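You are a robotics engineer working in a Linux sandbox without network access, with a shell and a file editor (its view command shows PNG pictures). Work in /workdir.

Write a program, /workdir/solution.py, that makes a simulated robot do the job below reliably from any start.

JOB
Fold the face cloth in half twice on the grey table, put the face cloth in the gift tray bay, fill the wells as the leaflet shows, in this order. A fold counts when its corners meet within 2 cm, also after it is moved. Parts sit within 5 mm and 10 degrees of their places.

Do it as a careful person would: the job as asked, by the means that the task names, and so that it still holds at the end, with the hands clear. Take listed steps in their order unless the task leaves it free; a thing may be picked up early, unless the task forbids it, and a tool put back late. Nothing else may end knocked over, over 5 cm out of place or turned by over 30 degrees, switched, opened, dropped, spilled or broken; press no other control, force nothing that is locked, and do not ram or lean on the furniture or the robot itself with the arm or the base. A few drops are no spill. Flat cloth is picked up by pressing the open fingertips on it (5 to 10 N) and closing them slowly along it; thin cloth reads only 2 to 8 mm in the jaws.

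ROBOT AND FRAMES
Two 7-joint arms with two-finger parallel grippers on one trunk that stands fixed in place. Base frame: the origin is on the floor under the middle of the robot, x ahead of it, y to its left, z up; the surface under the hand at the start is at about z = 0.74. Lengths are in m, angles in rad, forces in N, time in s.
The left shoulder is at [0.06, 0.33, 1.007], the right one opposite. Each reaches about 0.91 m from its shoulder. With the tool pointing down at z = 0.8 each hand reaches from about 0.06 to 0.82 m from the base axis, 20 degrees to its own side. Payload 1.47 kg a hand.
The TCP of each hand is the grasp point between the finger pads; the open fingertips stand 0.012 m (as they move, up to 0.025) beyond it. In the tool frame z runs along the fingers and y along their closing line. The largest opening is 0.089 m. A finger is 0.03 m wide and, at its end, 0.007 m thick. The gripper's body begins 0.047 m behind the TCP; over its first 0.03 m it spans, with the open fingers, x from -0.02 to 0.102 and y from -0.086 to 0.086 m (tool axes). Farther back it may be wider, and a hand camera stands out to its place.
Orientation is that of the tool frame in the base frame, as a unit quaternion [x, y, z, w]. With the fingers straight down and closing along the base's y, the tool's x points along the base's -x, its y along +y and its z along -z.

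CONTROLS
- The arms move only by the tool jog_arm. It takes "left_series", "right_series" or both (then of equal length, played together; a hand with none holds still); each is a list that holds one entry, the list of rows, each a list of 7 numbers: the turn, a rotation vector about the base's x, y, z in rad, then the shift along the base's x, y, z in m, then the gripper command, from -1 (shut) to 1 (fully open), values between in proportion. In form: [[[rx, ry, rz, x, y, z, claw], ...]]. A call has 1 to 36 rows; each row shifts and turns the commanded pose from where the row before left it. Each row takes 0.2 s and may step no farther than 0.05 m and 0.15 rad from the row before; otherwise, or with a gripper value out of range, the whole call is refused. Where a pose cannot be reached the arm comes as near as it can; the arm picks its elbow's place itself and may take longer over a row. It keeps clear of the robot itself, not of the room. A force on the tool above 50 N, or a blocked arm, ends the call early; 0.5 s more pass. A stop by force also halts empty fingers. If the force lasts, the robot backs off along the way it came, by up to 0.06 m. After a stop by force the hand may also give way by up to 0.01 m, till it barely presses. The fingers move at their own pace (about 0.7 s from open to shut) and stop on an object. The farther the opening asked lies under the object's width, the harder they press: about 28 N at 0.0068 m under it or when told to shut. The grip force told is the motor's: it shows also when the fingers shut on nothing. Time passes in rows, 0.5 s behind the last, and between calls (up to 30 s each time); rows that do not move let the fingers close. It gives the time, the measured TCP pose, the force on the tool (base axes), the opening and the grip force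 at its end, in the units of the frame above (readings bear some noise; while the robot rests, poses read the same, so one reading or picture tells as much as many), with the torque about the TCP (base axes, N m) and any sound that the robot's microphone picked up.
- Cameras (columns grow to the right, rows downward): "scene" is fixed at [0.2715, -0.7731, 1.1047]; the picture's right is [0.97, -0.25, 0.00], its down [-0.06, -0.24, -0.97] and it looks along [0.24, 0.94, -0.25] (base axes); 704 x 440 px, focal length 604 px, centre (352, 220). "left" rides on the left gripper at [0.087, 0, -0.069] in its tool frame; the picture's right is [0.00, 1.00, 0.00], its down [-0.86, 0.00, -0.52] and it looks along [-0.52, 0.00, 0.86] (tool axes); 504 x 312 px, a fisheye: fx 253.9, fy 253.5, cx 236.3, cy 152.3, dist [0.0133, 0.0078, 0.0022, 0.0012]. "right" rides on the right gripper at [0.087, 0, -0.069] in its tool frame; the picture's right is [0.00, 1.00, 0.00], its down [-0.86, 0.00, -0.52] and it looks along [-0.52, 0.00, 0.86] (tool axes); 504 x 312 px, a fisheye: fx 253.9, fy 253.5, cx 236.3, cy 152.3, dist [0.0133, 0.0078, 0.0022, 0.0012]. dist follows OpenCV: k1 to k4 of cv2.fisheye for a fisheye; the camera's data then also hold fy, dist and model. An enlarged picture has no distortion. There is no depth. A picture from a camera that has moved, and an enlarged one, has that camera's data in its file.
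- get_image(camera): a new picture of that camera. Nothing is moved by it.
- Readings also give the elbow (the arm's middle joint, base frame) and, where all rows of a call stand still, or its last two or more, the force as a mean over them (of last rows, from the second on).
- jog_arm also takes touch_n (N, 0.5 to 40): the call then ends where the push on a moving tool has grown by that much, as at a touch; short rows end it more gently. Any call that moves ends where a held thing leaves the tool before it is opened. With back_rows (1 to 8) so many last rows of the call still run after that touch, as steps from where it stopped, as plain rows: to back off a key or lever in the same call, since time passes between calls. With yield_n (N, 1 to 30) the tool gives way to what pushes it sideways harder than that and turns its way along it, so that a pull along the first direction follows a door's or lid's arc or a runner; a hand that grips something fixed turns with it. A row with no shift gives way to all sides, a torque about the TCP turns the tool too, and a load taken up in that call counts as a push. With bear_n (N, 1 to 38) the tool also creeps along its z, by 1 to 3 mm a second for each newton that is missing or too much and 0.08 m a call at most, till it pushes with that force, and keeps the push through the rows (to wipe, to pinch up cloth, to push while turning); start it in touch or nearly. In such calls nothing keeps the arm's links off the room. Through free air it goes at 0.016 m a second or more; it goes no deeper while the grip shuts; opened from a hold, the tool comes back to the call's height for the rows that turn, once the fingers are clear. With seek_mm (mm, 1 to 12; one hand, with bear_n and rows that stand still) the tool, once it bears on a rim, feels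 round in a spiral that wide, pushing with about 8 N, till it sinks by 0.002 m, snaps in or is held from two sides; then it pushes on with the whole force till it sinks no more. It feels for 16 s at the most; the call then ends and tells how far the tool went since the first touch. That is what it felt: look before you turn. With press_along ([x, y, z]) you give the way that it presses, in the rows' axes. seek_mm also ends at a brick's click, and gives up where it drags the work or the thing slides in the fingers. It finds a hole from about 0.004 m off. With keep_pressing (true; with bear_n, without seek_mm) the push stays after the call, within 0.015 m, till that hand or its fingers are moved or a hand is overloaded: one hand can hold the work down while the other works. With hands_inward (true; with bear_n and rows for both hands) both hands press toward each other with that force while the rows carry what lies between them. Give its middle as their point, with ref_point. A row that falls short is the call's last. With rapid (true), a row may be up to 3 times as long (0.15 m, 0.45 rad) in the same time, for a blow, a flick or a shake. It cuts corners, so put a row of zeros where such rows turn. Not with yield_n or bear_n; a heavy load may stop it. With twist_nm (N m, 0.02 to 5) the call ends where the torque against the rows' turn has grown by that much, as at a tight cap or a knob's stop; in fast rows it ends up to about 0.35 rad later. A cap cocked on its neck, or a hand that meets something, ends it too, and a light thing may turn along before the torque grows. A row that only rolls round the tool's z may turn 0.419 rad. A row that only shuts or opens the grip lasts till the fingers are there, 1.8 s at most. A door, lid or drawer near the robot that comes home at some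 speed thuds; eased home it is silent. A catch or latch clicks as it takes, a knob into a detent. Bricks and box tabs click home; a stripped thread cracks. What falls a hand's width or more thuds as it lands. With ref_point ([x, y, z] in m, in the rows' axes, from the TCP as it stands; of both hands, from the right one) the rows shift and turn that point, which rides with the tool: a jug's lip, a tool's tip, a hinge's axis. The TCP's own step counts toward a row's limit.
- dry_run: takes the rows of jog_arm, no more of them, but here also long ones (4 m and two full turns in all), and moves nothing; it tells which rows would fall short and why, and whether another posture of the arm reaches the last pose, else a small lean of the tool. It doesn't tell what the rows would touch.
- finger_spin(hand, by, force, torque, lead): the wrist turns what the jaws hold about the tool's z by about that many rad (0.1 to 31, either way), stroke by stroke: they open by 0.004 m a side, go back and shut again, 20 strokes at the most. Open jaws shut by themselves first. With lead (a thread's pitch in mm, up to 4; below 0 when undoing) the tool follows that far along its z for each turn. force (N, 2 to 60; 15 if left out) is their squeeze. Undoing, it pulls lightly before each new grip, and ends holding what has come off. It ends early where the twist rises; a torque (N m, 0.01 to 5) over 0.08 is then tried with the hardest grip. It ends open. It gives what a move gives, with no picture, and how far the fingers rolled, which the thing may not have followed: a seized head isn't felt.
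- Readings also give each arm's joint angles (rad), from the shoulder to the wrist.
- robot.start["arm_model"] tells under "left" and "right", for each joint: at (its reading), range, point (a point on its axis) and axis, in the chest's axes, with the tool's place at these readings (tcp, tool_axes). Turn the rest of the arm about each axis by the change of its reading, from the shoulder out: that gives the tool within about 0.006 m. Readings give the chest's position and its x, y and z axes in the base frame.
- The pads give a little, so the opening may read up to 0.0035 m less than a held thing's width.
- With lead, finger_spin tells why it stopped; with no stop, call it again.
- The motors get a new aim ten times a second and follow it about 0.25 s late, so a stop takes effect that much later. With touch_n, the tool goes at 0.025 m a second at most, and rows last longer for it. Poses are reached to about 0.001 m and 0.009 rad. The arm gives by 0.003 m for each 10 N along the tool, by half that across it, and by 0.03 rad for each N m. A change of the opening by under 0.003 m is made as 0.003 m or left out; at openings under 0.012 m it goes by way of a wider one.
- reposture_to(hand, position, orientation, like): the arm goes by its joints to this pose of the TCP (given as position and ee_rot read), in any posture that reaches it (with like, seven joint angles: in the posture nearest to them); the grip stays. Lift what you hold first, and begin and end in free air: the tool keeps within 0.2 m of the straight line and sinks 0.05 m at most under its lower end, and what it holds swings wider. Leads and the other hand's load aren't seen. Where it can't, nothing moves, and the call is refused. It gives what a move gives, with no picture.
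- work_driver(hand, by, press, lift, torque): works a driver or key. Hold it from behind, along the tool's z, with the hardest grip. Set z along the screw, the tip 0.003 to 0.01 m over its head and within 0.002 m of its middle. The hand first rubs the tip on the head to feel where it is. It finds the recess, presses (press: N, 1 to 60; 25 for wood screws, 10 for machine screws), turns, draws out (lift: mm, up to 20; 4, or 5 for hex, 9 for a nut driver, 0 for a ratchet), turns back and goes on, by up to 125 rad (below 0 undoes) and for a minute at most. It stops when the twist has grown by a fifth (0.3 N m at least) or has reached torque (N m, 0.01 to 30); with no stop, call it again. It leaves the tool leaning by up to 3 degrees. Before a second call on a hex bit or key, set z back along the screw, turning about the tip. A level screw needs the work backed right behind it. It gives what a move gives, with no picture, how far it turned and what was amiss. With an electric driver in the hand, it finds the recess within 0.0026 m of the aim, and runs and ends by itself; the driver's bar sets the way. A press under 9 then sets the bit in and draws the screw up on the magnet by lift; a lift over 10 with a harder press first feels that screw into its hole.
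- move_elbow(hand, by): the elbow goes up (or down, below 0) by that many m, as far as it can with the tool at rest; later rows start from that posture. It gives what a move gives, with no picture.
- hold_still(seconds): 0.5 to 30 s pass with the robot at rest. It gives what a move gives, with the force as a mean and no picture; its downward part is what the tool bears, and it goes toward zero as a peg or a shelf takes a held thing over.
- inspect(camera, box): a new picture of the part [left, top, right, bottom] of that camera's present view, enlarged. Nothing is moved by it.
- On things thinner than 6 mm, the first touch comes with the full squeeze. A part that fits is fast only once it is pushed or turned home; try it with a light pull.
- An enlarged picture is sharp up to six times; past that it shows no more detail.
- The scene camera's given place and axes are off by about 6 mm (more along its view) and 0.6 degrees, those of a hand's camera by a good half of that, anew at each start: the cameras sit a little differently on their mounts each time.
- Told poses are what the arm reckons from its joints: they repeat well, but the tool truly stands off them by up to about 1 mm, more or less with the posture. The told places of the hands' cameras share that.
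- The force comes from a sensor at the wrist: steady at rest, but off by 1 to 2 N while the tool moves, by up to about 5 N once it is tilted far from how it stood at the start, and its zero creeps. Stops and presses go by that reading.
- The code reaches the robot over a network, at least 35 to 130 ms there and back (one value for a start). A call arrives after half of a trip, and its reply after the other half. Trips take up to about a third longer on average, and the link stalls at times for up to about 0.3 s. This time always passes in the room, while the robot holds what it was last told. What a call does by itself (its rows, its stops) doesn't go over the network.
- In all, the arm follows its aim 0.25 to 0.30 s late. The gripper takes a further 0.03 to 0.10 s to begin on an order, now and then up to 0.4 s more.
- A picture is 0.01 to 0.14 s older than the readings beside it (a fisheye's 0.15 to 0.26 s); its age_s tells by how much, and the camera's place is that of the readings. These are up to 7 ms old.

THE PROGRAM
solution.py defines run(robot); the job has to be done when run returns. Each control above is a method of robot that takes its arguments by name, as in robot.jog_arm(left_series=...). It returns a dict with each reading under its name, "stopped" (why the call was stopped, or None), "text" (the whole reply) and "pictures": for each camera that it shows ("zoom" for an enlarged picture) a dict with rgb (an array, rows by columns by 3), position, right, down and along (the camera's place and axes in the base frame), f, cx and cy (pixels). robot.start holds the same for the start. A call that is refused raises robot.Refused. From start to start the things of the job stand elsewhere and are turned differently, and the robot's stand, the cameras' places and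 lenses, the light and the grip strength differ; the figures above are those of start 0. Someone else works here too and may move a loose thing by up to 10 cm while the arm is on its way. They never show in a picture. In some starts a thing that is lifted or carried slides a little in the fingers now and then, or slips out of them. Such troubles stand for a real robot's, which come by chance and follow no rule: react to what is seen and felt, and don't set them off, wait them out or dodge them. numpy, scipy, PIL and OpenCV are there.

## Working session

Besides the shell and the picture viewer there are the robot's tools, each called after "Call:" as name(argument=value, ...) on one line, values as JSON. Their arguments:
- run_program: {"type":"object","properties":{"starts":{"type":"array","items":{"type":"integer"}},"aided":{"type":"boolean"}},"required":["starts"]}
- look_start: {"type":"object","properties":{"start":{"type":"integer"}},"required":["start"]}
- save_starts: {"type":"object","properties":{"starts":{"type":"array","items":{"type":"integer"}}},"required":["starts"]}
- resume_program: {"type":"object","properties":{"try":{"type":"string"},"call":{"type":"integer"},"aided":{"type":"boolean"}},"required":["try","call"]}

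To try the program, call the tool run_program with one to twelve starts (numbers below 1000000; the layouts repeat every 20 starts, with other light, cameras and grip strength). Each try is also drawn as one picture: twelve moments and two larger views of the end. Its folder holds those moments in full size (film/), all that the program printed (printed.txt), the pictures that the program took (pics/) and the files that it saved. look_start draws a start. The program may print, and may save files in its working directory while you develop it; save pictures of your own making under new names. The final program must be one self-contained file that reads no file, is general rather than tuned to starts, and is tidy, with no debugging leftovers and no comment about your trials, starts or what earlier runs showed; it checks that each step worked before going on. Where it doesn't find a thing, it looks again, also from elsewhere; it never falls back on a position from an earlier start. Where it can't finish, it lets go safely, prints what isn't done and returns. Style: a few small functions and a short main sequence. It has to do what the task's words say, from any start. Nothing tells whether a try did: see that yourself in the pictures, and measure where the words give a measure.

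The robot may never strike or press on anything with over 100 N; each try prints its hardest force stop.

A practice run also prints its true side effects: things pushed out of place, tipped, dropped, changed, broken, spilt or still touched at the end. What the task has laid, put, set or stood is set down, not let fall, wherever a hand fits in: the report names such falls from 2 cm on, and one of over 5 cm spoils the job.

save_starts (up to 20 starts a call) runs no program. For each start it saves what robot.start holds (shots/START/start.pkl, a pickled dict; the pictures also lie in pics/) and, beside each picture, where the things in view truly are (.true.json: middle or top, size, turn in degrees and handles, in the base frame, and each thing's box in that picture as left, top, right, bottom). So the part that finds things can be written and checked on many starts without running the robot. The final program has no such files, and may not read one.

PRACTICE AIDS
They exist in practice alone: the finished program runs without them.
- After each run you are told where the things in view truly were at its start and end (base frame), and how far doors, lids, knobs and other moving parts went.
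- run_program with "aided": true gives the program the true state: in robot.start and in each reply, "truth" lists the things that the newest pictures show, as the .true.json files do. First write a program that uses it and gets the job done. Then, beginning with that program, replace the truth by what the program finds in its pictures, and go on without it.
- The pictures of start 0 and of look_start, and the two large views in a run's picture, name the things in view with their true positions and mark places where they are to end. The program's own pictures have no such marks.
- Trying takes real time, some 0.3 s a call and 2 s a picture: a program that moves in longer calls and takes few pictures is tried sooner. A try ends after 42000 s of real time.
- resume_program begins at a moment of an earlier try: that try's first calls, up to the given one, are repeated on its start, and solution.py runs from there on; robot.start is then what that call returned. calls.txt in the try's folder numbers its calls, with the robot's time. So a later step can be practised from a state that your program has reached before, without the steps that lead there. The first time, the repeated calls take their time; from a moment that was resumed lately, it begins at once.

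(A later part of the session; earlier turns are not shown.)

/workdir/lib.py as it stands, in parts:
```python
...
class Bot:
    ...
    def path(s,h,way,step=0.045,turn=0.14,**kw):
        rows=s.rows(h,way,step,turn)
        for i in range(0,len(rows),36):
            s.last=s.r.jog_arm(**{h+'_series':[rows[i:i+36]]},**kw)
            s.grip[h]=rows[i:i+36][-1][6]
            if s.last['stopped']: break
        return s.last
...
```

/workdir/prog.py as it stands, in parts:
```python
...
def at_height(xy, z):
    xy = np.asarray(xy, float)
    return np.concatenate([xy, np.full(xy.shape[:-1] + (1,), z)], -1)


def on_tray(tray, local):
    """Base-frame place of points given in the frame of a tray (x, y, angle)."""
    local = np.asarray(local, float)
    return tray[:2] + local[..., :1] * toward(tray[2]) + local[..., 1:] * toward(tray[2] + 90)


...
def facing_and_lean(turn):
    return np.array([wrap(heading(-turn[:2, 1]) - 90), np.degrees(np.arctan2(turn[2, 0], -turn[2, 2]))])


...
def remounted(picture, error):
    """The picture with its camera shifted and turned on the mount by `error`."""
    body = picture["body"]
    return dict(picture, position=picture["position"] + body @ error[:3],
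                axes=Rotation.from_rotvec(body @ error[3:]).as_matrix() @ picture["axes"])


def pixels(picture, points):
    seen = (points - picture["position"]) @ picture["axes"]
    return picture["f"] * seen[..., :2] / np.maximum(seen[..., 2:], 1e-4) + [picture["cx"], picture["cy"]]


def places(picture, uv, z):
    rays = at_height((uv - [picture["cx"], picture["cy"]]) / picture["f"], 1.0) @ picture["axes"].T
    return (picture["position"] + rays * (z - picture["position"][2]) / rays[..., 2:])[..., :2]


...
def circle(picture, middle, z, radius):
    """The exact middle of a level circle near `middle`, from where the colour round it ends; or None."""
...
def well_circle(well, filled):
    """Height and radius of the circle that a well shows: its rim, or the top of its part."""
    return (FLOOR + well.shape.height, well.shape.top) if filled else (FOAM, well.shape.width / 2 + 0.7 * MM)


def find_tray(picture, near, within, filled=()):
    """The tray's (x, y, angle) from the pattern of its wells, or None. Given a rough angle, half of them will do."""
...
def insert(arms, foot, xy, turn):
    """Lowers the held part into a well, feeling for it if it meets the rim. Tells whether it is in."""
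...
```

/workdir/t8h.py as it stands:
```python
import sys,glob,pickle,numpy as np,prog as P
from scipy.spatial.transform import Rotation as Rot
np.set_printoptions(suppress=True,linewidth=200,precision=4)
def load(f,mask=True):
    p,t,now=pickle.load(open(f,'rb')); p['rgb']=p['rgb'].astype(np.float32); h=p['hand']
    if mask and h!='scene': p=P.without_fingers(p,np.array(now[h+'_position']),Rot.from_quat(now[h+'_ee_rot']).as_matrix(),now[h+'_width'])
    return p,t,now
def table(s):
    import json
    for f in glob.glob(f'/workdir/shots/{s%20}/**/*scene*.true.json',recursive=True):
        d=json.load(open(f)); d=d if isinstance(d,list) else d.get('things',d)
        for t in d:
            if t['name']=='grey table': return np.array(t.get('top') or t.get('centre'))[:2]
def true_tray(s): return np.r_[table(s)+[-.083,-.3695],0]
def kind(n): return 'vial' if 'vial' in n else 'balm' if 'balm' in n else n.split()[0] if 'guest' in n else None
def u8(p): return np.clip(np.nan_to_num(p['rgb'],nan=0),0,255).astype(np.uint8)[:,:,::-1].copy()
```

```bash
cd /workdir; grep -H -B0 -A1 -E "^   part|LOST" runs/024_start*/log.txt | grep -E "part|LOST" | sed 's/runs.024_//; s/.log.txt//' | cut -c1-150; ls runs/024_start9 | grep -v -E "pic_|fit_"; ls runs/024_start9/film | head -3; grep -c set_down runs/024_start*/log.txt
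```

```text
start106:   part purple [2 1 1] tilt 3
start141:   part red [ 2 -2  0] tilt 10
start141:   part red [-3 -1 -1] tilt 0
start141:   part orange [0 2 0] tilt 4
start141:LOST 556 h68 after 5.0 of 18 rows at [-227 -448   44] w0.0 stopped in row 22 (right hand): the held thing left the tool; the comm
start141:   part vial [-14  20 -65] tilt 90
start144:LOST 108 h68 after 2.8 of 18 rows at [-158 -342   34] w0.0 stopped in row 11 (right hand): the held thing left the tool; the comm
start144:   part vial [ 42 -26 -20] tilt 0
start144:   part vial [ -1   0 -20] tilt 0
start144:   part green [ 2 -2 -5] tilt 3
start145:   part yellow [3 0 2] tilt 6
start145:LOST 356 h25 after 0.8 of 12 rows at [-140 -348   43] w0.0 stopped in row 2 (right hand): the held thing left the tool; the comma
start145:   part red [  2   2 -39] tilt 0
start145:   part red [  2   0 -10] tilt 1
start145:   part orange [  0   0 -12] tilt 0
start145:   part yellow [  2   3 -15] tilt 0
start145:   part purple [  1   0 -10] tilt 0
start147:   part vial [-3  0  0] tilt 1
start147:   part balm [ -2   0 -22] tilt 3
start147:   part balm [10  0 -9] tilt 53
start147:   part orange [ 2  0 -4] tilt 5
start147:   part balm [  1   8 -36] tilt 88
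start147:   part balm [  0   2 -32] tilt 90
start147:   part balm [  1   2 -32] tilt 90
start147:   part balm [  0   1 -32] tilt 90
start147:   part balm [  0   0 -31] tilt 90
start147:   part balm [  1   1 -32] tilt 89
start147:   part balm [  0   0 -32] tilt 90
start147:   part balm [  0   1 -32] tilt 90
start147:   part balm [  0   2 -32] tilt 90
start147:   part balm [  0   0 -31] tilt 90
start147:   part balm [  0   1 -32] tilt 89
start150:   part vial [ 3 -1  0] tilt 0
start150:   part balm [ 1 -1 -3] tilt 0
start150:   part blue [ 3 -1  2] tilt 0
start152:   part orange [3 0 0] tilt 1
start155:   part balm [  0   0 -32] tilt 90
start155:   part balm [  0  -1 -32] tilt 0
start6:   part balm [3 1 0] tilt 0
start6:   part green [ 2  0 -5] tilt 1
start6:   part balm [ 1  1 -3] tilt 0
start9:   part balm [ 16   5 -21] tilt 20
start9:   part balm [ 3 -1  0] tilt 0
start9:   part balm [  1  -1 -34] tilt 90
start9:   part balm [  0   0 -35] tilt 88
start9:   part balm [  0   1 -35] tilt 95
start9:LOST 386 h64 after 1.3 of 9 rows at [-264 -182   51] w0.0 stopped in row 5 (right hand): the held thing left the tool; the comma
start9:   part balm [ -3 -16 -62] tilt 105
start9:   part balm [  0   1 -33] tilt 89
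start9:   part balm [  0   1 -36] tilt 95
start9:   part balm [  0   2 -35] tilt 94
start9:   part red [ 0  0 -4] tilt 0
start9:   part red [ 0  0 -3] tilt 0
calls.txt
film
film.png
log.txt
pics
printed.txt
solution.py
texts.txt
00_0s.png
01_38s.png
02_64s.png
runs/024_start106/log.txt:10
runs/024_start141/log.txt:13
runs/024_start144/log.txt:11
runs/024_start145/log.txt:10
runs/024_start147/log.txt:11
runs/024_start150/log.txt:10
runs/024_start152/log.txt:10
runs/024_start155/log.txt:10
runs/024_start156/log.txt:10
runs/024_start158/log.txt:10
runs/024_start6/log.txt:11
runs/024_start9/log.txt:18
```

```bash
cd /workdir; head -20 runs/024_start147/log.txt | cut -c1-150; echo; head -24 runs/024_start9/log.txt | cut -c1-150; head -c 1500 runs/024_start9/calls.txt
```

```text
leaflet 23
35-39 t=61 set_down vial True [ 0.4226 -0.1996]
   part vial [-3  0  0] tilt 1
47-51 t=81 set_down vial True [ 0.4786 -0.0916]
59-63 t=101 set_down balm True [ 0.3706 -0.1756]
   part balm [ -2   0 -22] tilt 3
   part balm [10  0 -9] tilt 53
71-75 t=121 set_down balm True [0.4786 0.0724]
83-87 t=139 set_down balm True [ 0.4266 -0.0636]
95-99 t=159 set_down vial True [ 0.4226 -0.1996]
107-111 t=177 set_down vial True [ 0.4786 -0.0916]
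119-123 t=197 set_down balm True [ 0.3706 -0.1756]
141-143 t=218 settled green at [425  38  12] tilt 0 head 0 | true tilt 0 yaw 149 err [-1  0  0]
143-149 t=224 sight_stray 0.00 None
149-155 t=231 sight_stray 0.00 None
155-161 t=236 sight_stray 0.00 None
161-167 t=243 sight_stray 0.62 purple at [ 472 -158   14] tilt 5 head 175 | true tilt 0 yaw 107 err [-1  0  2]
167-173 t=248 sight_stray 0.70 purple at [ 471 -158   14] tilt 5 head 139 | true tilt 0 yaw 107 err [-2  0  2]
173-175 t=250 settled purple at [ 471 -158   12] tilt 0 head 0 | true tilt 0 yaw 107 err [-2  0  0]
175-181 t=255 sight_stray 1.00 vial at [575  85  34] tilt 0 head 0 | true tilt 0 yaw -80 err [ 95 176   0]

leaflet 23
35-39 t=60 set_down vial True [ 0.4783 -0.0192]
47-51 t=81 set_down vial True [0.4183 0.0408]
59-63 t=99 set_down balm True [ 0.4823 -0.0752]
71-75 t=120 set_down balm True [0.4423 0.0968]
83-87 t=139 set_down balm True [ 0.3703 -0.1152]
95-99 t=159 set_down vial True [ 0.4783 -0.0192]
107-111 t=180 set_down vial True [0.4183 0.0408]
119-123 t=198 set_down balm True [ 0.4823 -0.0752]
REPOSTURE 133 right
   part balm [ 16   5 -21] tilt 20
131-140 t=225 set_down balm True [0.4423 0.0968]
148-152 t=242 set_down balm True [ 0.3703 -0.1152]
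152-154 t=244 fill red False
170-172 t=263 settled yellow at [404  87  12] tilt 0 head 0 | true tilt 0 yaw 147 err [-1  1  0]
172-178 t=268 sight_stray 0.00 None
178-184 t=277 sight_stray 0.00 None
184-190 t=282 sight_stray 0.00 None
190-196 t=288 sight_stray 0.00 None
196-202 t=293 sight_stray 0.00 None
202-208 t=300 sight_stray 0.00 None
208-214 t=305 sight_stray 0.76 green at [423 -84  13] tilt 0 head -129 | true tilt 0 yaw -86 err [0 1 1]
214-216 t=308 settled green at [423 -84  12] tilt 0 head 0 | true tilt 0 yaw -86 err [0 1 0]
216-222 t=314 sight_stray 0.00 None
1 3.3 s jog_arm
2 6.4 s jog_arm
3 6.5 s inspect
4 8.6 s jog_arm
5 8.7 s inspect
6 11.5 s jog_arm
7 11.5 s inspect
8 13.6 s jog_arm
9 13.6 s inspect
10 15.2 s jog_arm
11 15.3 s inspect
12 17.3 s jog_arm
13 17.4 s inspect
14 19.4 s jog_arm
15 19.4 s inspect
16 21.4 s jog_arm
17 23.7 s jog_arm
18 23.8 s inspect
19 25.8 s jog_arm
20 25.9 s inspect
21 27.9 s jog_arm
22 32.4 s jog_arm
23 32.5 s inspect
24 34.6 s jog_arm
25 36.4 s jog_arm
26 36.4 s inspect
27 38.0 s jog_arm
28 40.5 s jog_arm
29 40.5 s inspect
30 41.9 s jog_arm
31 42.9 s jog_arm
32 45.4 s jog_arm
33 46.4 s jog_arm
34 52.6 s jog_arm
35 52.7 s get_image
36 57.4 s jog_arm
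37 57.4 s get_image
38 58.9 s jog_arm
39 60.4 s jog_arm
40 62.0 s jog_arm
41 62.1 s inspect
42 63.4 s jog_arm
43 64.4 s jog_arm
44 67.0 s jog_arm
45 68.0 s jog_arm
46 73.0 s jog_arm
47 73.1 s get_image
48 78.3 s jog_arm
49 78.4 s get_image
50 79.6 s jog_arm
51 81.2 s jog_arm
52 82.9 s jog_arm
53 83.0 s inspect
54 84.6 s jog_arm
55 85.5 s jog_arm
56 88.0 s jog_arm
57 89.0 s jog_arm
58 92.6 s jog_arm
59 92.7 s get_image
60 96.3 s jog_arm
61 96.4 s get_image
62 97.6 s jog_arm
63 99.2 s jog_arm
64 101.2 s jog_arm
65 101.3 s inspect
66 102.5 s jog_arm
67 103.7 s jog_arm
68 106.1 s jog_arm
69 107.1 s jog_arm
70 111.9 s jog_arm
71 112.0 s get_image
72 117.0 s jog_arm
73 117.0 s get_image
74 118.3 s jog_arm
75 119.9 s jog_arm
76 121.3 s jog_arm
77 121.3 s inspect
78 122.7 s jog_arm
79 123.7 s jog_arm
80 126.1 s jog_arm
81 127.1 s jog_arm
82 132.3 s jog_arm
83 
```

```bash
cd /workdir; ls runs/024_start147/pics | head -30 | tr '\n' ' '; ls runs/024_start147/pics | wc -l; grep -n get_image runs/024_start147/texts.txt | cut -c1-30 | head -12 | tr '\n' ' '; echo; grep -E "^(70|71|72|73|74) " runs/024_start147/texts.txt | sed 's/left_[a-z_]*: [^|]*|//g' | cut -c1-330;  grep -E "^(12[89]|13[0-9]) " runs/024_start9/texts.txt | sed 's/left_[a-z_]*: [^|]*|//g' | cut -c1-400
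```

```text
000_left.json 000_left.png 000_right.json 000_right.png 000_scene.json 000_scene.png 004_zoom.json 004_zoom.png 006_zoom.json 006_zoom.png 009_zoom.json 009_zoom.png 011_zoom.json 011_zoom.png 013_zoom.json 013_zoom.png 016_zoom.json 016_zoom.png 018_zoom.json 018_zoom.png 022_zoom.json 022_zoom.png 024_zoom.json 024_zoom.png 028_zoom.json 028_zoom.png 031_zoom.json 031_zoom.png 035_zoom.json 035_zoom.png 402
35:35 get_image real 1.6 {'cam 37:37 get_image real 1.3 {'cam 47:47 get_image real 1.6 {'cam 49:49 get_image real 1.9 {'cam 59:59 get_image real 1.7 {'cam 61:61 get_image real 1.5 {'cam 71:71 get_image real 2.1 {'cam 73:73 get_image real 2.8 {'cam 83:83 get_image real 1.5 {'cam 85:85 get_image real 2.0 {'cam 95:95 get_image real 1.5 {'cam 97:97 get_image real 2.2 {'cam 
70 jog_arm real 15.4 {'right_series': 19} time: 113.4 |     right_position: [0.5852, -0.186, 0.8154] | right_ft_force: [-0.1, 0.3, 0.1] | right_width: 0.018 | right_gripper_force: 28.2
71 get_image real 2.1 {'camera': 'right'} taken
72 jog_arm real 54.2 {'right_series': 19} time: 118.0 |     right_position: [0.4774, 0.0729, 0.7962] | right_ft_force: [-1.0, -0.3, 2.1] | right_width: 0.018 | right_gripper_force: 27.5
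73 get_image real 2.8 {'camera': 'right'} taken
74 jog_arm real 12.1 {'right_series': 1, 'touch_n': 3} time: 119.1 |     right_position: [0.4776, 0.0733, 0.7962] | right_ft_force: [-0.3, 0.3, 0.7] | right_width: 0.018 | right_gripper_force: 27.6 | stopped in row 1 (right hand): the force on the tool changed by as much as was asked; the commanded pose now lies on the row's lin
128 jog_arm real 7.0 {'right_series': 2, 'touch_n': 4} time: 204.3 |     right_position: [0.4437, 0.0971, 0.7886] | right_ft_force: [-0.2, 0.0, 0.0] | right_width: 0.0314 | right_gripper_force: 0.1
129 jog_arm real 3.9 {'right_series': 2} time: 205.3 |     right_position: [0.444, 0.096, 0.789] | right_ft_force: [-0.5, 0.4, -0.1] | right_width: 0.0181 | right_gripper_force: 28.5
130 jog_arm real 22.6 {'right_series': 23} time: 210.5 |     right_position: [0.5867, -0.1852, 0.8151] | right_ft_force: [-0.6, 0.2, -0.1] | right_width: 0.0181 | right_gripper_force: 28.2
131 get_image real 1.9 {'camera': 'right'} taken
132 jog_arm real 48.5 {'right_series': 22} time: 215.6 |     right_position: [0.4518, 0.0969, 0.8182] | right_ft_force: [2.8, -5.2, 33.5] | right_width: 0.0211 | right_gripper_force: 28.0
133 jog_arm real 12.0 {'right_series': 3, 'rapid': True} time: 216.8 |     right_position: [0.4322, 0.0953, 0.8519] | right_ft_force: [-0.2, -0.2, -0.4] | right_width: 0.0185 | right_gripper_force: 28.2
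134 jog_arm real 5.0 {'right_series': 3, 'rapid': True} time: 218.0 |     right_position: [0.4088, 0.0695, 0.9238] | right_ft_force: [-0.2, 0.1, -0.2] | right_width: 0.0185 | right_gripper_force: 27.9
135 reposture_to real 6.1 {'hand': 'right', 'position': [np.float64(0.44193519504695505), np.float64(0.09663925590849728), np.float64(0.91)], 'like': [np.float64(1.0), 0.5, np.float64(-1.0), 2, 0, 1, 0], 'orientation': [0.9848033213717803, 0.17364739624915412, 0.00295442178169611, -0.0005209442725057987]} time: 219.4 |     right_position: [0.4412, 0.0971, 0.9103] | right_ft_force: [-0.9, 0.2, 0.1]
136 jog_arm real 5.0 {'right_series': 3, 'rapid': True} time: 220.6 |     right_position: [0.4428, 0.096, 0.8744] | right_ft_force: [-0.6, 0.3, -0.1] | right_width: 0.0185 | right_gripper_force: 28.0
137 jog_arm real 7.5 {'right_series': 4} time: 221.9 |     right_position: [0.4485, 0.0983, 0.8146] | right_ft_force: [-3.3, -6.0, 30.8] | right_width: 0.0189 | right_gripper_force: 27.7
138 get_image real 2.6 {'camera': 'right'} taken
139 jog_arm real 6.7 {'right_series': 1, 'touch_n': 3} time: 223.0 |     right_position: [0.4484, 0.0981, 0.812] | right_ft_force: [-0.7, -0.3, -0.4] | right_width: 0.0181 | right_gripper_force: 27.9 | stopped in row 1 (right hand): the force on the tool changed by as much as was asked; the commanded pose now lies on the row's line, as far along as the tool got
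```

```bash
cd /workdir; python - <<'E'
import glob,cv2,numpy as np
def sel(run):
    fs=sorted(f for f in glob.glob(f'runs/024_start{run}/pics/*_right.png'))[1:]
    return fs
a=sel(147); b=sel(9); c=sel(145); print(len(a),len(b))
fs=[a[0],a[1],a[4],a[5],a[6],a[7],b[16],b[17],c[0],c[1],c[4],c[5]]
ims=[]
for f in fs:
    im=cv2.imread(f)[40:312,96:376]; im=cv2.resize(im,None,fx=1.15,fy=1.15); cv2.putText(im,f.split('/')[1][9:]+' '+f.split('/')[-1][:3],(3,14),0,.5,(255,0,255),1); ims.append(im)
cv2.imwrite('v/a.png',np.vstack([np.hstack(ims[i:i+4]) for i in range(0,12,4)]))
E
```

```text
30 36
```

View /workdir/v/a.png

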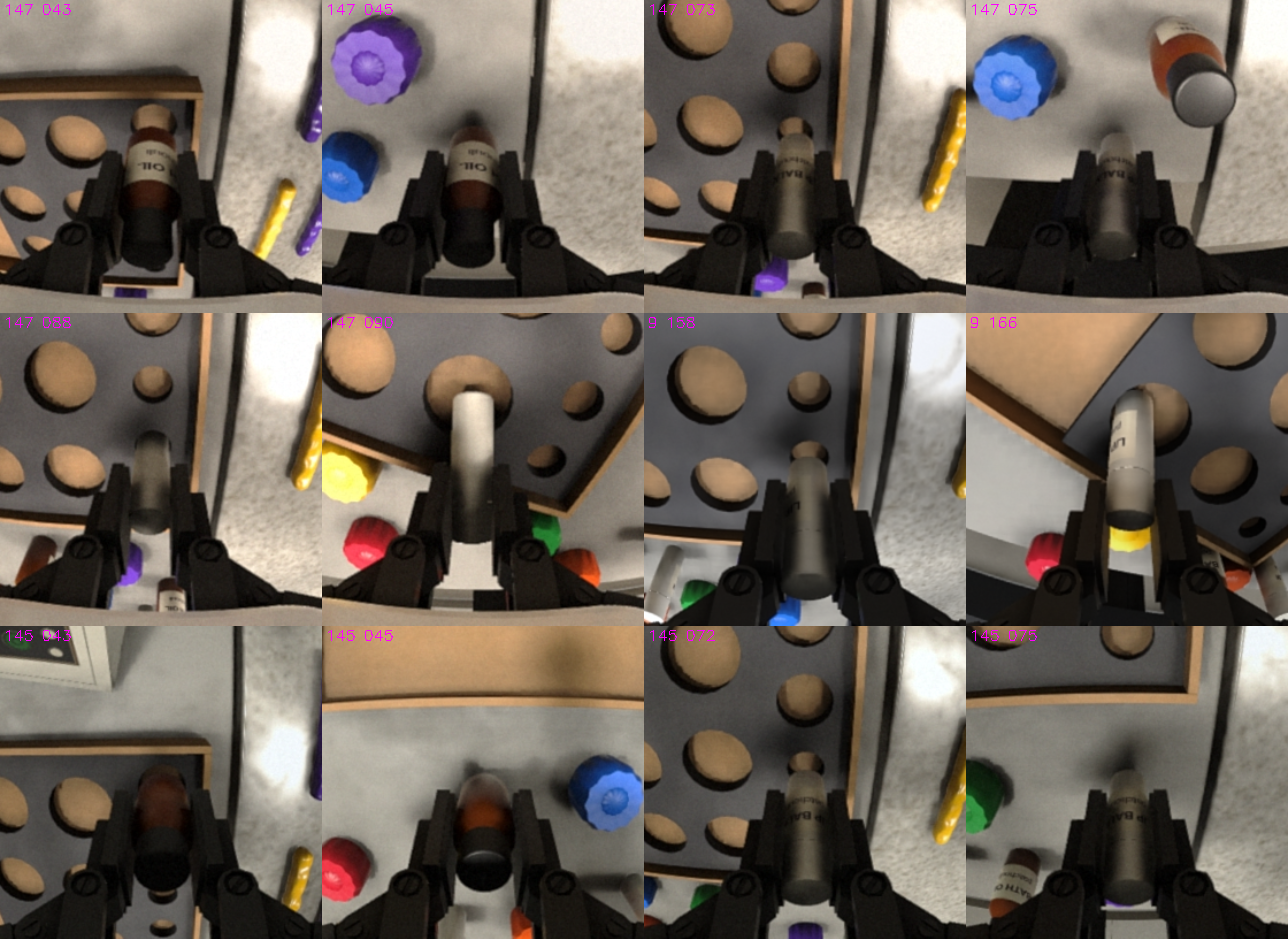

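```bash
cd /workdir; for d in runs/024_start* runs/023_start10[69]; do echo $d fills $(grep -c "fill .* True" $d/log.txt) bear $(grep -c "bear_n': 6" $d/texts.txt) seek $(grep -c "seek_mm" $d/texts.txt); done; grep -h "seek_mm" runs/024_start{141,145,158,6,150}/texts.txt | sed 's/left_[a-z_]*: [^|]*|//g; s/.right_series.*seek_mm.: 5}//' | cut -c1-420 | head -24
```

```text
runs/024_start106 fills 11 bear 0 seek 0
runs/024_start141 fills 7 bear 5 seek 1
runs/024_start144 fills 11 bear 1 seek 0
runs/024_start145 fills 8 bear 2 seek 0
runs/024_start147 fills 0 bear 0 seek 0
runs/024_start150 fills 11 bear 0 seek 0
runs/024_start152 fills 11 bear 2 seek 0
runs/024_start155 fills 11 bear 0 seek 0
runs/024_start156 fills 11 bear 1 seek 0
runs/024_start158 fills 11 bear 3 seek 0
runs/024_start6 fills 11 bear 2 seek 1
runs/024_start9 fills 0 bear 1 seek 1
runs/023_start106 fills 11 bear 1 seek 0
runs/023_start109 fills 11 bear 0 seek 0
500 jog_arm real 38.8 { time: 699.3 |   left_mean force: [0.3, -0.37, 0.15] |   right_position: [0.8006, -0.2285, 0.7964] | right_ft_force: [0.2, 1.1, 1.0] | right_mean force: [-0.46, 0.47, 5.15] | right_width: 0.0248 | right_gripper_force: 22.9 | the right tool went since the first touch: [0.001, 0.0037, -0.01] | stopped in row 4 (right hand): it sank and bears again, or is held from two sides; the commanded pose is
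224 jog_arm real 17.6 { time: 342.0 |   left_mean force: [-0.18, -0.29, 0.3] |   right_position: [0.6674, -0.0854, 0.7882] | right_ft_force: [0.0, -0.1, 0.4] | right_mean force: [-1.37, -0.73, 3.69] | right_width: 0.0364 | right_gripper_force: 27.6 | the right tool went since the first touch: [-0.0009, -0.0006, -0.0083] | stopped in row 4 (right hand): it sank and bears again, or is held from two sides; the commanded
```

```bash
cd /workdir; grep -E "^(15[6-9]|16[0-2]|21[7-9]|22[0-4]|29[4-9]) " runs/024_start141/texts.txt | sed 's/left_[a-z_ ]*: [^|]*|//g; s/right_//g; s/real [0-9.]*//; s/the commanded pose.*//' | cut -c1-330
```

```text
156 jog_arm  {'series': 3} time: 251.3 |     position: [0.5689, 0.1013, 0.7942] | ft_force: [0.4, 0.0, 0.2] | width: 0.052 | gripper_force: 0.0
157 jog_arm  {'series': 1, 'touch_n': 4} time: 252.5 |     position: [0.5684, 0.1014, 0.7792] | ft_force: [0.3, 0.2, 0.1] | width: 0.052 | gripper_force: 0.1
158 jog_arm  {'series': 2} time: 253.6 |     position: [0.5683, 0.1012, 0.7789] | ft_force: [0.3, 0.1, 0.1] | width: 0.0376 | gripper_force: 22.6
159 jog_arm  {'series': 18} time: 257.9 |     position: [0.6674, -0.1336, 0.8044] | ft_force: [0.1, 0.1, -0.6] | width: 0.0376 | gripper_force: 22.9
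160 get_image  {'camera': 'right'} taken
161 jog_arm  {'series': 2} time: 259.0 |     position: [0.6685, -0.1336, 0.8049] | ft_force: [0.2, -0.2, -0.6] | width: 0.0376 | gripper_force: 23.1
162 jog_arm  {'series': 2, 'touch_n': 3} time: 260.6 |     position: [0.6688, -0.1333, 0.7928] | ft_force: [0.3, -0.1, 0.5] | width: 0.0376 | gripper_force: 22.7 | stopped in row 2 (right hand): the force on the tool changed by as much as was asked; 
217 jog_arm  {'series': 3, 'rapid': True} time: 323.6 |     position: [0.4862, -0.0828, 0.855] | ft_force: [0.0, -0.1, -0.6] | width: 0.0524 | gripper_force: 0.0
218 jog_arm  {'series': 3} time: 324.9 |     position: [0.4868, -0.0838, 0.7951] | ft_force: [0.3, -0.2, -0.2] | width: 0.0524 | gripper_force: 0.0
219 jog_arm  {'series': 1, 'touch_n': 4} time: 326.2 |     position: [0.4861, -0.083, 0.7789] | ft_force: [0.3, 0.0, 0.2] | width: 0.0524 | gripper_force: 0.1
220 jog_arm  {'series': 2} time: 327.2 |     position: [0.486, -0.083, 0.7789] | ft_force: [0.5, 0.0, 0.3] | width: 0.0379 | gripper_force: 23.2
221 jog_arm  {'series': 15} time: 331.1 |     position: [0.6681, -0.1295, 0.8123] | ft_force: [0.0, 0.1, 0.0] | width: 0.0379 | gripper_force: 23.0
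222 get_image  {'camera': 'right'} taken
223 jog_arm  {'series': 2} time: 332.2 |     position: [0.6667, -0.1285, 0.8046] | ft_force: [0.2, 0.1, 0.0] | width: 0.0379 | gripper_force: 22.3
224 jog_arm  {'series': 2, 'touch_n': 3} time: 333.8 |     position: [0.668, -0.1288, 0.792] | ft_force: [-0.1, 0.1, -0.1] | width: 0.0379 | gripper_force: 23.5 | stopped in row 2 (right hand): the force on the tool changed by as much as was asked; 
294 jog_arm  {'series': 1, 'touch_n': 4} time: 417.4 |     position: [0.5274, -0.2779, 0.7794] | ft_force: [0.4, 0.2, 0.5] | width: 0.0524 | gripper_force: 0.0
295 jog_arm  {'series': 2} time: 418.5 |     position: [0.5255, -0.2784, 0.7795] | ft_force: [0.3, 0.2, -0.2] | width: 0.0379 | gripper_force: 22.5
296 jog_arm  {'series': 19} time: 423.0 |     position: [0.7254, -0.1302, 0.805] | ft_force: [0.4, 0.5, -0.3] | width: 0.0379 | gripper_force: 22.8
297 get_image  {'camera': 'right'} taken
298 jog_arm  {'series': 2} time: 424.1 |     position: [0.7271, -0.1317, 0.806] | ft_force: [0.4, 0.0, -0.2] | width: 0.0379 | gripper_force: 23.0
299 jog_arm  {'series': 2, 'touch_n': 3} time: 425.7 |     position: [0.7273, -0.1311, 0.7931] | ft_force: [0.4, 0.2, 0.1] | width: 0.0379 | gripper_force: 22.8 | stopped in row 2 (right hand): the force on the tool changed by as much as was asked; 
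```

```bash
cd /workdir; for s in 141 158 6 152 145; do grep -B1 -E "bear_n': 6" runs/024_start$s/texts.txt | sed 's/left_[a-z_ ]*: [^|]*|//g; s/right_//g; s/real [0-9.]*//; s/the commanded pose.*//; s/the force on the tool changed.*//; s/, .press_along.: .0, 0, -1.//; s/gripper_force/gf/' | grep -v "^--" | cut -c1-250; done
```

```text
162 jog_arm  {'series': 2, 'touch_n': 3} time: 260.6 |     position: [0.6688, -0.1333, 0.7928] | ft_force: [0.3, -0.1, 0.5] | width: 0.0376 | gf: 22.7 | stopped in row 2 (right hand): 
163 jog_arm  {'series': 4, 'bear_n': 6} time: 262.1 |      position: [0.6688, -0.1333, 0.7927] | ft_force: [-1.6, -0.3, 6.1] | mean force: [-0.93, -0.18, 4.7] | width: 0.0376 | gf: 22.9
224 jog_arm  {'series': 2, 'touch_n': 3} time: 333.8 |     position: [0.668, -0.1288, 0.792] | ft_force: [-0.1, 0.1, -0.1] | width: 0.0379 | gf: 23.5 | stopped in row 2 (right hand): 
225 jog_arm  {'series': 4, 'bear_n': 6} time: 335.3 |      position: [0.6684, -0.1287, 0.7901] | ft_force: [-3.1, -0.3, 6.3] | mean force: [-1.97, -0.17, 3.97] | width: 0.0379 | gf: 22.7
299 jog_arm  {'series': 2, 'touch_n': 3} time: 425.7 |     position: [0.7273, -0.1311, 0.7931] | ft_force: [0.4, 0.2, 0.1] | width: 0.0379 | gf: 22.8 | stopped in row 2 (right hand): 
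300 jog_arm  {'series': 4, 'bear_n': 6} time: 427.2 |      position: [0.7285, -0.1305, 0.7925] | ft_force: [-2.1, -0.4, 6.4] | mean force: [-1.67, -0.1, 4.74] | width: 0.0379 | gf: 23.1
433 jog_arm  {'series': 2, 'touch_n': 3} time: 596.5 |     position: [0.7266, -0.1304, 0.7913] | ft_force: [-0.3, 0.6, -0.1] | width: 0.0379 | gf: 22.4 | stopped in row 2 (right hand): 
434 jog_arm  {'series': 4, 'bear_n': 6} time: 598.0 |      position: [0.7272, -0.1305, 0.7846] | ft_force: [-0.1, 0.4, 0.1] | mean force: [0.1, 0.52, 0.44] | width: 0.0379 | gf: 22.7
499 jog_arm  {'series': 2, 'touch_n': 3} time: 693.4 |     position: [0.7992, -0.2323, 0.8061] | ft_force: [0.1, 0.6, 1.3] | width: 0.0248 | gf: 23.4 | stopped in row 2 (right hand): 
500 jog_arm  {'series': 4, 'bear_n': 6, 'seek_mm': 5} time: 699.3 |      position: [0.8006, -0.2285, 0.7964] | ft_force: [0.2, 1.1, 1.0] | mean force: [-0.46, 0.47, 5.15] | width: 0.0248 | gf: 22.9 | the right tool went since the first touch: [0.001,
211 jog_arm  {'series': 2, 'touch_n': 3} time: 327.9 |     position: [0.6261, -0.083, 0.7914] | ft_force: [0.2, -1.0, -0.4] | width: 0.0379 | gf: 21.4 | stopped in row 2 (right hand): 
212 jog_arm  {'series': 4, 'bear_n': 6} time: 329.5 |      position: [0.6253, -0.082, 0.7843] | ft_force: [0.4, -0.4, -0.4] | mean force: [0.25, -1.0, 0.22] | width: 0.0379 | gf: 21.2
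225 jog_arm  {'series': 2, 'touch_n': 3} time: 345.6 |     position: [0.6854, -0.0806, 0.792] | ft_force: [0.0, -0.2, -0.4] | width: 0.0377 | gf: 21.1 | stopped in row 2 (right hand): 
226 jog_arm  {'series': 4, 'bear_n': 6} time: 347.0 |      position: [0.6855, -0.0812, 0.7831] | ft_force: [0.7, -0.9, 0.1] | mean force: [0.08, -0.59, -0.05] | width: 0.0377 | gf: 21.6
265 jog_arm  {'series': 2, 'touch_n': 3} time: 402.1 |     position: [0.6219, -0.1304, 0.8002] | ft_force: [0.0, -0.1, -0.4] | width: 0.0181 | gf: 21.0 | stopped in row 2 (right hand): 
266 jog_arm  {'series': 4, 'bear_n': 6} time: 403.5 |      position: [0.6226, -0.1303, 0.7924] | ft_force: [-0.9, -0.4, 3.3] | mean force: [-0.14, -0.17, 0.92] | width: 0.0181 | gf: 21.3
223 jog_arm  {'series': 2, 'touch_n': 3} time: 339.1 |     position: [0.6678, -0.0849, 0.7963] | ft_force: [0.0, -0.5, -0.1] | width: 0.0364 | gf: 27.5 | stopped in row 2 (right hand): 
224 jog_arm  {'series': 4, 'bear_n': 6, 'seek_mm': 5} time: 342.0 |      position: [0.6674, -0.0854, 0.7882] | ft_force: [0.0, -0.1, 0.4] | mean force: [-1.37, -0.73, 3.69] | width: 0.0364 | gf: 27.6 | the right tool went since the first touch: [-0.0
237 jog_arm  {'series': 2, 'touch_n': 3} time: 358.6 |     position: [0.7252, -0.0827, 0.7934] | ft_force: [0.1, 0.0, 0.4] | width: 0.0381 | gf: 27.8 | stopped in row 2 (right hand): 
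238 jog_arm  {'series': 4, 'bear_n': 6} time: 360.0 |      position: [0.7262, -0.083, 0.7934] | ft_force: [-0.4, -0.4, 5.9] | mean force: [-0.57, -0.5, 4.55] | width: 0.0381 | gf: 28.1
172 jog_arm  {'series': 2, 'touch_n': 3} time: 273.8 |     position: [0.6261, -0.1306, 0.7913] | ft_force: [0.0, 0.0, -0.5] | width: 0.0376 | gf: 27.7 | stopped in row 2 (right hand): 
173 jog_arm  {'series': 4, 'bear_n': 6} time: 275.2 |      position: [0.6267, -0.1312, 0.7831] | ft_force: [-1.8, -0.1, 3.5] | mean force: [-0.71, -0.03, 1.01] | width: 0.0376 | gf: 27.9
277 jog_arm  {'series': 2, 'touch_n': 3} time: 419.5 |     position: [0.5882, -0.2366, 0.8006] | ft_force: [-0.1, -0.2, -0.5] | width: 0.0179 | gf: 27.6 | stopped in row 2 (right hand): 
278 jog_arm  {'series': 4, 'bear_n': 6} time: 420.9 |      position: [0.5882, -0.2355, 0.7921] | ft_force: [-1.3, 0.6, 3.6] | mean force: [-0.33, 0.1, 0.89] | width: 0.0179 | gf: 27.5
201 jog_arm  {'series': 2, 'touch_n': 3} time: 296.9 |     position: [0.7809, -0.0336, 0.7956] | ft_force: [-1.3, -0.5, 0.2] | width: 0.0343 | gf: 23.9 | stopped in row 2 (right hand): 
202 jog_arm  {'series': 4, 'bear_n': 6} time: 298.2 |      position: [0.7819, -0.0341, 0.7904] | ft_force: [-3.8, -1.5, 5.4] | mean force: [-2.33, -1.09, 2.53] | width: 0.0343 | gf: 23.8
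215 jog_arm  {'series': 2, 'touch_n': 3} time: 315.6 |     position: [0.6705, -0.0895, 0.7915] | ft_force: [-0.3, 0.2, 0.3] | width: 0.0381 | gf: 23.7 | stopped in row 2 (right hand): 
216 jog_arm  {'series': 4, 'bear_n': 6} time: 317.0 |      position: [0.6703, -0.0901, 0.7832] | ft_force: [-0.1, -0.2, -0.2] | mean force: [-0.14, 0.51, 0.22] | width: 0.0381 | gf: 23.6
```

```bash
cd /workdir; cat > t27.py <<'E'
from t8h import *
import prog as P, types,sys,os
from scipy.optimize import least_squares
from multiprocessing import Pool
MM=.001
def sightings(d):
    fs=sorted(glob.glob(d+'/pic_*.pkl'))[:9]; ps=[load(f,False)[0] for f in fs][1:]; s=int(d.split('start')[-1]); tray=true_tray(s); out=[]
    for p in ps:
        seen=P.find_tray(p,tray,.025)
        for w in P.WELLS if seen is not None else []:
            m=P.circle(p,P.on_tray(seen,w.at),*P.well_circle(w,False))
            if m is not None: out.append(({k:v for k,v in p.items() if k!='rgb'},w.at,P.pixels(p,P.at_height(m,P.FOAM))))
    return d,tray,out
def cal(S,tray,mode):
    def misfit(x):
        e={'left':x[:6],'right':x[6:12]}
        m=np.ravel([P.pixels(P.remounted(p,e[p['hand']]),P.at_height(P.on_tray(x[12:15],at),P.FOAM+x[15]))-uv for p,at,uv in S])
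        if mode==0: return np.r_[m/.5,x[:12]/np.tile([.003]*3+[.005]*3,2),x[15]/(.5*MM)]
        return np.r_[2*np.arcsinh(m),x[:12]/np.tile([.003,.003,.005]+[.005]*3,2),x[15]/((.5 if mode==1 else .01)*MM)]
    x=np.r_[np.zeros(12),tray,0]
    for loss in (('soft_l1','cauchy') if mode==0 else ('linear',)): x=least_squares(misfit,x,loss=loss,f_scale=2,x_scale='jac').x
    e={'left':x[:6],'right':x[6:12]}
    close=[(P.places(P.remounted(p,e['right']),uv,P.FOAM)-P.on_tray(x[12:15],at)) for p,at,uv in S if p['position'][2]<1.0]
    return 'dz %4.1f tray %5.1f %5.1f zc %5.1f %5.1f rms %.2f'%(x[15]*1000,*(x[12:14]-tray[:2])*1000,x[8]*1000,x[2]*1000,np.sqrt(np.mean(np.square(close)))*1000)
def job(a): return a[0][5:]+' '+' | '.join(cal(a[2],a[1],m) for m in (0,1,2))
if __name__=='__main__':
    ds=sorted(glob.glob('runs/024_start*')+glob.glob('runs/023_start*'))
    with Pool(8) as pool:
        A=pool.map(sightings,ds); pickle.dump(A,open('sight.pkl','wb'))
        for l in pool.map(job,A): print(l)
E
nproc; python t27.py
```

```text
2
023_start101 dz -0.3 tray  -0.1  -0.8 zc  -0.0   7.1 rms 0.14 | dz -0.3 tray  -0.1  -0.8 zc  -0.0   7.2 rms 0.14 | dz -0.0 tray  -0.1  -0.8 zc  -0.3   6.9 rms 0.15
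023_start103 dz -0.3 tray   0.8  -0.9 zc   3.5  -6.0 rms 0.80 | dz -0.0 tray   0.5  -1.0 zc   3.2  -6.2 rms 0.63 | dz -0.0 tray   0.5  -1.0 zc   3.2  -6.2 rms 0.63
023_start104 dz -0.0 tray  -0.5  -0.9 zc  -1.9  -0.7 rms 0.43 | dz  0.0 tray  -0.5  -0.9 zc  -1.9  -0.8 rms 0.42 | dz  0.0 tray  -0.5  -0.9 zc  -1.9  -0.8 rms 0.42
023_start105 dz -11.9 tray   2.0  -0.1 zc  11.7  22.8 rms 3.37 | dz -2.4 tray   1.2  -0.3 zc   2.4  12.9 rms 1.38 | dz -0.0 tray   1.2  -0.5 zc  -0.1  10.4 rms 1.17
023_start106 dz -0.2 tray   0.2  -1.0 zc  -0.6   1.3 rms 0.15 | dz -0.1 tray   0.2  -1.0 zc  -0.7   1.3 rms 0.15 | dz -0.0 tray   0.2  -1.0 zc  -0.8   1.2 rms 0.15
023_start108 dz  5.8 tray  -1.3  -2.6 zc  -7.5  -2.7 rms 1.26 | dz  0.6 tray  -1.2  -2.6 zc  -2.3   2.1 rms 0.21 | dz  0.0 tray  -1.2  -2.6 zc  -1.6   2.7 rms 0.22
023_start109 dz -0.4 tray   0.1  -1.7 zc  -7.7   2.4 rms 0.29 | dz -0.4 tray   0.1  -1.7 zc  -7.6   2.4 rms 0.29 | dz -0.0 tray   0.1  -1.7 zc  -8.0   2.1 rms 0.30
023_start110 dz  0.2 tray  -0.8   0.5 zc  -0.3   1.7 rms 0.35 | dz  0.2 tray  -0.7   0.5 zc  -0.3   1.1 rms 0.35 | dz  0.0 tray  -0.7   0.5 zc  -0.1   1.3 rms 0.35
023_start111 dz  0.2 tray  -0.6   0.0 zc   2.3  -3.9 rms 0.24 | dz  0.2 tray  -0.6   0.0 zc   2.3  -4.1 rms 0.24 | dz  0.0 tray  -0.6   0.0 zc   2.5  -3.9 rms 0.24
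023_start114 dz  0.1 tray  -0.4  -0.7 zc   2.3  13.2 rms 0.16 | dz  0.1 tray  -0.4  -0.7 zc   2.3  12.7 rms 0.17 | dz  0.0 tray  -0.4  -0.7 zc   2.4  12.9 rms 0.18
023_start116 dz -0.4 tray   0.1  -0.9 zc  -3.4  -2.6 rms 0.28 | dz -0.3 tray   0.1  -0.9 zc  -3.5  -2.8 rms 0.28 | dz -0.0 tray   0.1  -0.9 zc  -3.8  -3.1 rms 0.29
023_start117 dz  0.2 tray  -1.1  -0.5 zc  -7.3   6.3 rms 0.36 | dz  0.2 tray  -1.1  -0.5 zc  -7.3   6.3 rms 0.35 | dz  0.0 tray  -1.1  -0.5 zc  -7.1   6.5 rms 0.36
024_start106 dz -0.3 tray   0.4  -0.8 zc  -0.8  -1.3 rms 0.22 | dz -0.2 tray   0.4  -0.8 zc  -0.8  -1.6 rms 0.22 | dz -0.0 tray   0.4  -0.8 zc  -1.1  -1.8 rms 0.22
024_start141 dz -0.5 tray   0.6   1.2 zc  -6.0   1.4 rms 0.39 | dz -0.5 tray   0.6   1.2 zc  -6.0   1.4 rms 0.39 | dz -0.0 tray   0.5   1.2 zc  -6.5   1.0 rms 0.36
024_start144 dz -0.1 tray   0.8  -1.9 zc  -0.8  -1.4 rms 0.91 | dz -0.0 tray   0.8  -1.8 zc  -0.9  -1.1 rms 0.83 | dz -0.0 tray   0.8  -1.8 zc  -0.9  -1.1 rms 0.83
024_start145 dz -10.6 tray  -0.4  -0.3 zc   8.6  10.5 rms 3.19 | dz -1.1 tray  -0.6  -0.6 zc  -0.7   0.8 rms 1.48 | dz -0.0 tray  -0.7  -0.7 zc  -1.8  -0.2 rms 1.48
024_start147 dz  0.0 tray  -0.4  -1.1 zc  -7.4   5.5 rms 0.30 | dz  0.0 tray  -0.4  -1.1 zc  -7.3   5.5 rms 0.30 | dz  0.0 tray  -0.4  -1.1 zc  -7.3   5.6 rms 0.30
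024_start150 dz  0.2 tray  -0.7   1.2 zc  -0.6  15.8 rms 0.27 | dz  0.3 tray  -0.7   1.1 zc  -0.7  15.1 rms 0.27 | dz  0.0 tray  -0.7   1.1 zc  -0.4  15.4 rms 0.27
024_start152 dz -0.1 tray  -0.2  -0.7 zc  -1.1  -0.5 rms 0.26 | dz -0.0 tray  -0.2  -0.7 zc  -1.2  -0.5 rms 0.26 | dz -0.0 tray  -0.2  -0.7 zc  -1.2  -0.6 rms 0.26
024_start155 dz  0.0 tray   0.2  -0.1 zc  -6.3   2.9 rms 0.37 | dz  0.0 tray   0.2  -0.1 zc  -6.2   2.9 rms 0.36 | dz  0.0 tray   0.2  -0.1 zc  -6.2   2.9 rms 0.36
024_start156 dz -0.2 tray  -0.8  -1.2 zc -10.0  -6.6 rms 0.28 | dz -0.2 tray  -0.8  -1.2 zc -10.0  -6.8 rms 0.28 | dz -0.0 tray  -0.8  -1.2 zc -10.2  -6.9 rms 0.28
024_start158 dz  0.4 tray   0.5   0.2 zc  -1.2   7.2 rms 0.39 | dz  0.4 tray   0.5   0.2 zc  -1.3   7.1 rms 0.38 | dz  0.0 tray   0.5   0.2 zc  -0.8   7.5 rms 0.40
024_start6 dz -0.7 tray   0.4  -1.0 zc  -0.8  13.9 rms 0.32 | dz -0.6 tray   0.4  -1.0 zc  -0.9  13.2 rms 0.30 | dz -0.0 tray   0.3  -1.0 zc  -1.5  12.7 rms 0.27
024_start9 dz  0.2 tray   0.4  -0.7 zc   4.6   0.4 rms 0.49 | dz  0.2 tray   0.3  -0.8 zc   4.6   0.2 rms 0.48 | dz  0.0 tray   0.3  -0.8 zc   4.8   0.4 rms 0.48
```

```bash
cd /workdir; cat > t28.py <<'E'
from t8h import *
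import prog as P
for d in ['runs/024_start%d'%s for s in (145,141,144,152,158)]+['runs/023_start105','runs/023_start103']:
    o=d[5:]
    for f in sorted(glob.glob(d+'/pic_*.pkl'))[:7]:
        p,t,now=load(f,False); h=p['hand']; R=Rot.from_quat(now[h+'_ee_rot']).as_matrix(); c=np.array(now[h+'_position'])+R@[.087,0,-.069]
        o+=' | %s'%' '.join('%.1f'%x for x in (p['position']-c)*1000)
    print(o,p['age_s'])
E
python t28.py; grep -E "^(10|12|14) " runs/024_start145/texts.txt | sed 's/left_[a-z_ ]*: [^|]*|//g; s/right_//g' | cut -c1-300; python - <<'E'
import sys; sys.path.insert(0,'/workdir')
from t8h import *
for s in (145,106,6):
  for n in (9,11,13,15):
    p,t,now=load('/workdir/runs/024_start%d/pic_%03d.pkl'%(s,n),False); print(s,n,now['right_joint angles'],now['right_position'],P.facing_and_lean(Rot.from_quat(now['right_ee_rot']).as_matrix()).round(2))
E
```

```text
024_start145 | -0.5 0.1 0.0 | -0.4 0.1 -0.2 | -0.0 0.5 -0.1 | -0.1 -0.4 0.0 | -0.2 0.1 0.1 | -0.4 0.2 -0.2 | -0.6 0.7 -0.1 0.233
024_start141 | -0.0 0.0 -0.2 | 0.1 0.5 0.1 | 1.1 -0.1 0.3 | 0.3 -0.4 0.3 | 0.7 -0.3 1.4 | -0.1 -0.1 0.1 | 0.3 0.6 0.2 0.209
024_start144 | -0.7 -0.2 0.1 | -0.4 -0.4 0.1 | 0.0 -0.4 0.1 | -0.1 -0.7 0.1 | -0.2 -0.2 0.9 | -0.6 0.0 0.1 | 0.3 -0.0 0.4 0.223
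024_start152 | -0.7 0.2 -0.1 | -0.5 0.2 0.2 | 0.1 0.1 0.1 | -0.5 -0.2 -0.0 | -0.4 -0.2 0.2 | -0.8 0.2 0.3 | -0.3 0.7 0.0 0.184
024_start158 | 0.1 0.3 0.1 | 0.5 0.2 0.1 | 0.9 0.0 0.6 | 0.3 0.2 -0.3 | 0.6 -0.1 0.7 | -0.1 0.5 0.3 | 0.3 1.0 0.0 0.23
023_start105 | -0.2 0.4 0.2 | -0.3 0.3 0.1 | 0.4 0.5 0.2 | 0.2 -0.2 -0.1 | 0.2 -0.9 0.6 | -0.2 0.3 0.1 | 0.1 0.9 0.4 0.214
023_start103 | -0.2 0.2 -0.1 | 0.5 -1.1 0.1 | 0.6 -0.2 0.1 | 0.0 -0.5 0.0 | -0.7 0.1 -0.4 | 0.3 -0.3 -0.1 | 0.2 0.2 0.0 0.193
10 jog_arm real 2.8 {'series': 5, 'rapid': True} time: 15.3 |     position: [0.7246, -0.1345, 0.8582] | ft_force: [1.0, 1.0, 0.5] | width: 0.0887 | gripper_force: 0.0
12 jog_arm real 3.1 {'series': 7, 'rapid': True} time: 17.4 |     position: [0.6698, -0.079, 0.8594] | ft_force: [-1.3, -0.4, 0.8] | width: 0.0887 | gripper_force: 0.0
14 jog_arm real 4.3 {'series': 7, 'rapid': True} time: 19.4 |     position: [0.6949, -0.0361, 0.8603] | ft_force: [-1.5, -1.0, 0.1] | width: 0.0887 | gripper_force: 0.1
145 9 [-0.513, 0.047, 0.789, 1.861, 0.344, 1.101, -1.255] [0.5491, -0.1274, 1.0417] [79.76 21.6 ]
145 11 [-0.182, 0.93, 0.602, 1.173, -0.11, 1.056, -1.33] [0.7246, -0.1345, 0.8582] [90.   22.02]
145 13 [0.494, 0.538, -0.087, 1.754, -0.23, 0.506, 0.609] [0.6698, -0.079, 0.8594] [ 0.02 22.26]
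145 15 [0.817, 0.899, -0.459, 1.164, -0.03, 1.033, 2.178] [0.6949, -0.0361, 0.8603] [-91.07  15.46]
106 9 [-0.562, 0.037, 0.833, 1.873, 0.358, 1.101, -1.267] [0.5467, -0.1282, 1.0413] [79.85 21.85]
106 11 [-0.199, 0.934, 0.63, 1.178, -0.131, 1.061, -1.323] [0.7229, -0.1346, 0.8597] [90.17 22.1 ]
106 13 [0.476, 0.534, -0.063, 1.758, -0.257, 0.511, 0.63] [0.668, -0.0781, 0.8596] [-0.11 22.15]
106 15 [0.812, 0.883, -0.436, 1.189, -0.058, 1.018, 2.196] [0.6923, -0.0361, 0.859] [-90.94  15.38]
6 9 [-0.199, 0.031, 0.45, 1.868, 0.379, 1.112, -1.29] [0.5486, -0.133, 1.0412] [80.02 22.08]
6 11 [-0.063, 0.859, 0.38, 1.201, 0.101, 1.044, -1.436] [0.7227, -0.1386, 0.8597] [89.86 21.68]
6 13 [0.668, 0.552, -0.29, 1.768, -0.024, 0.487, 0.466] [0.6704, -0.0832, 0.8593] [ 0.04 22.26]
6 15 [0.937, 0.942, -0.67, 1.194, 0.164, 1.023, 2.08] [0.6941, -0.0418, 0.8604] [-90.97  15.79]
```

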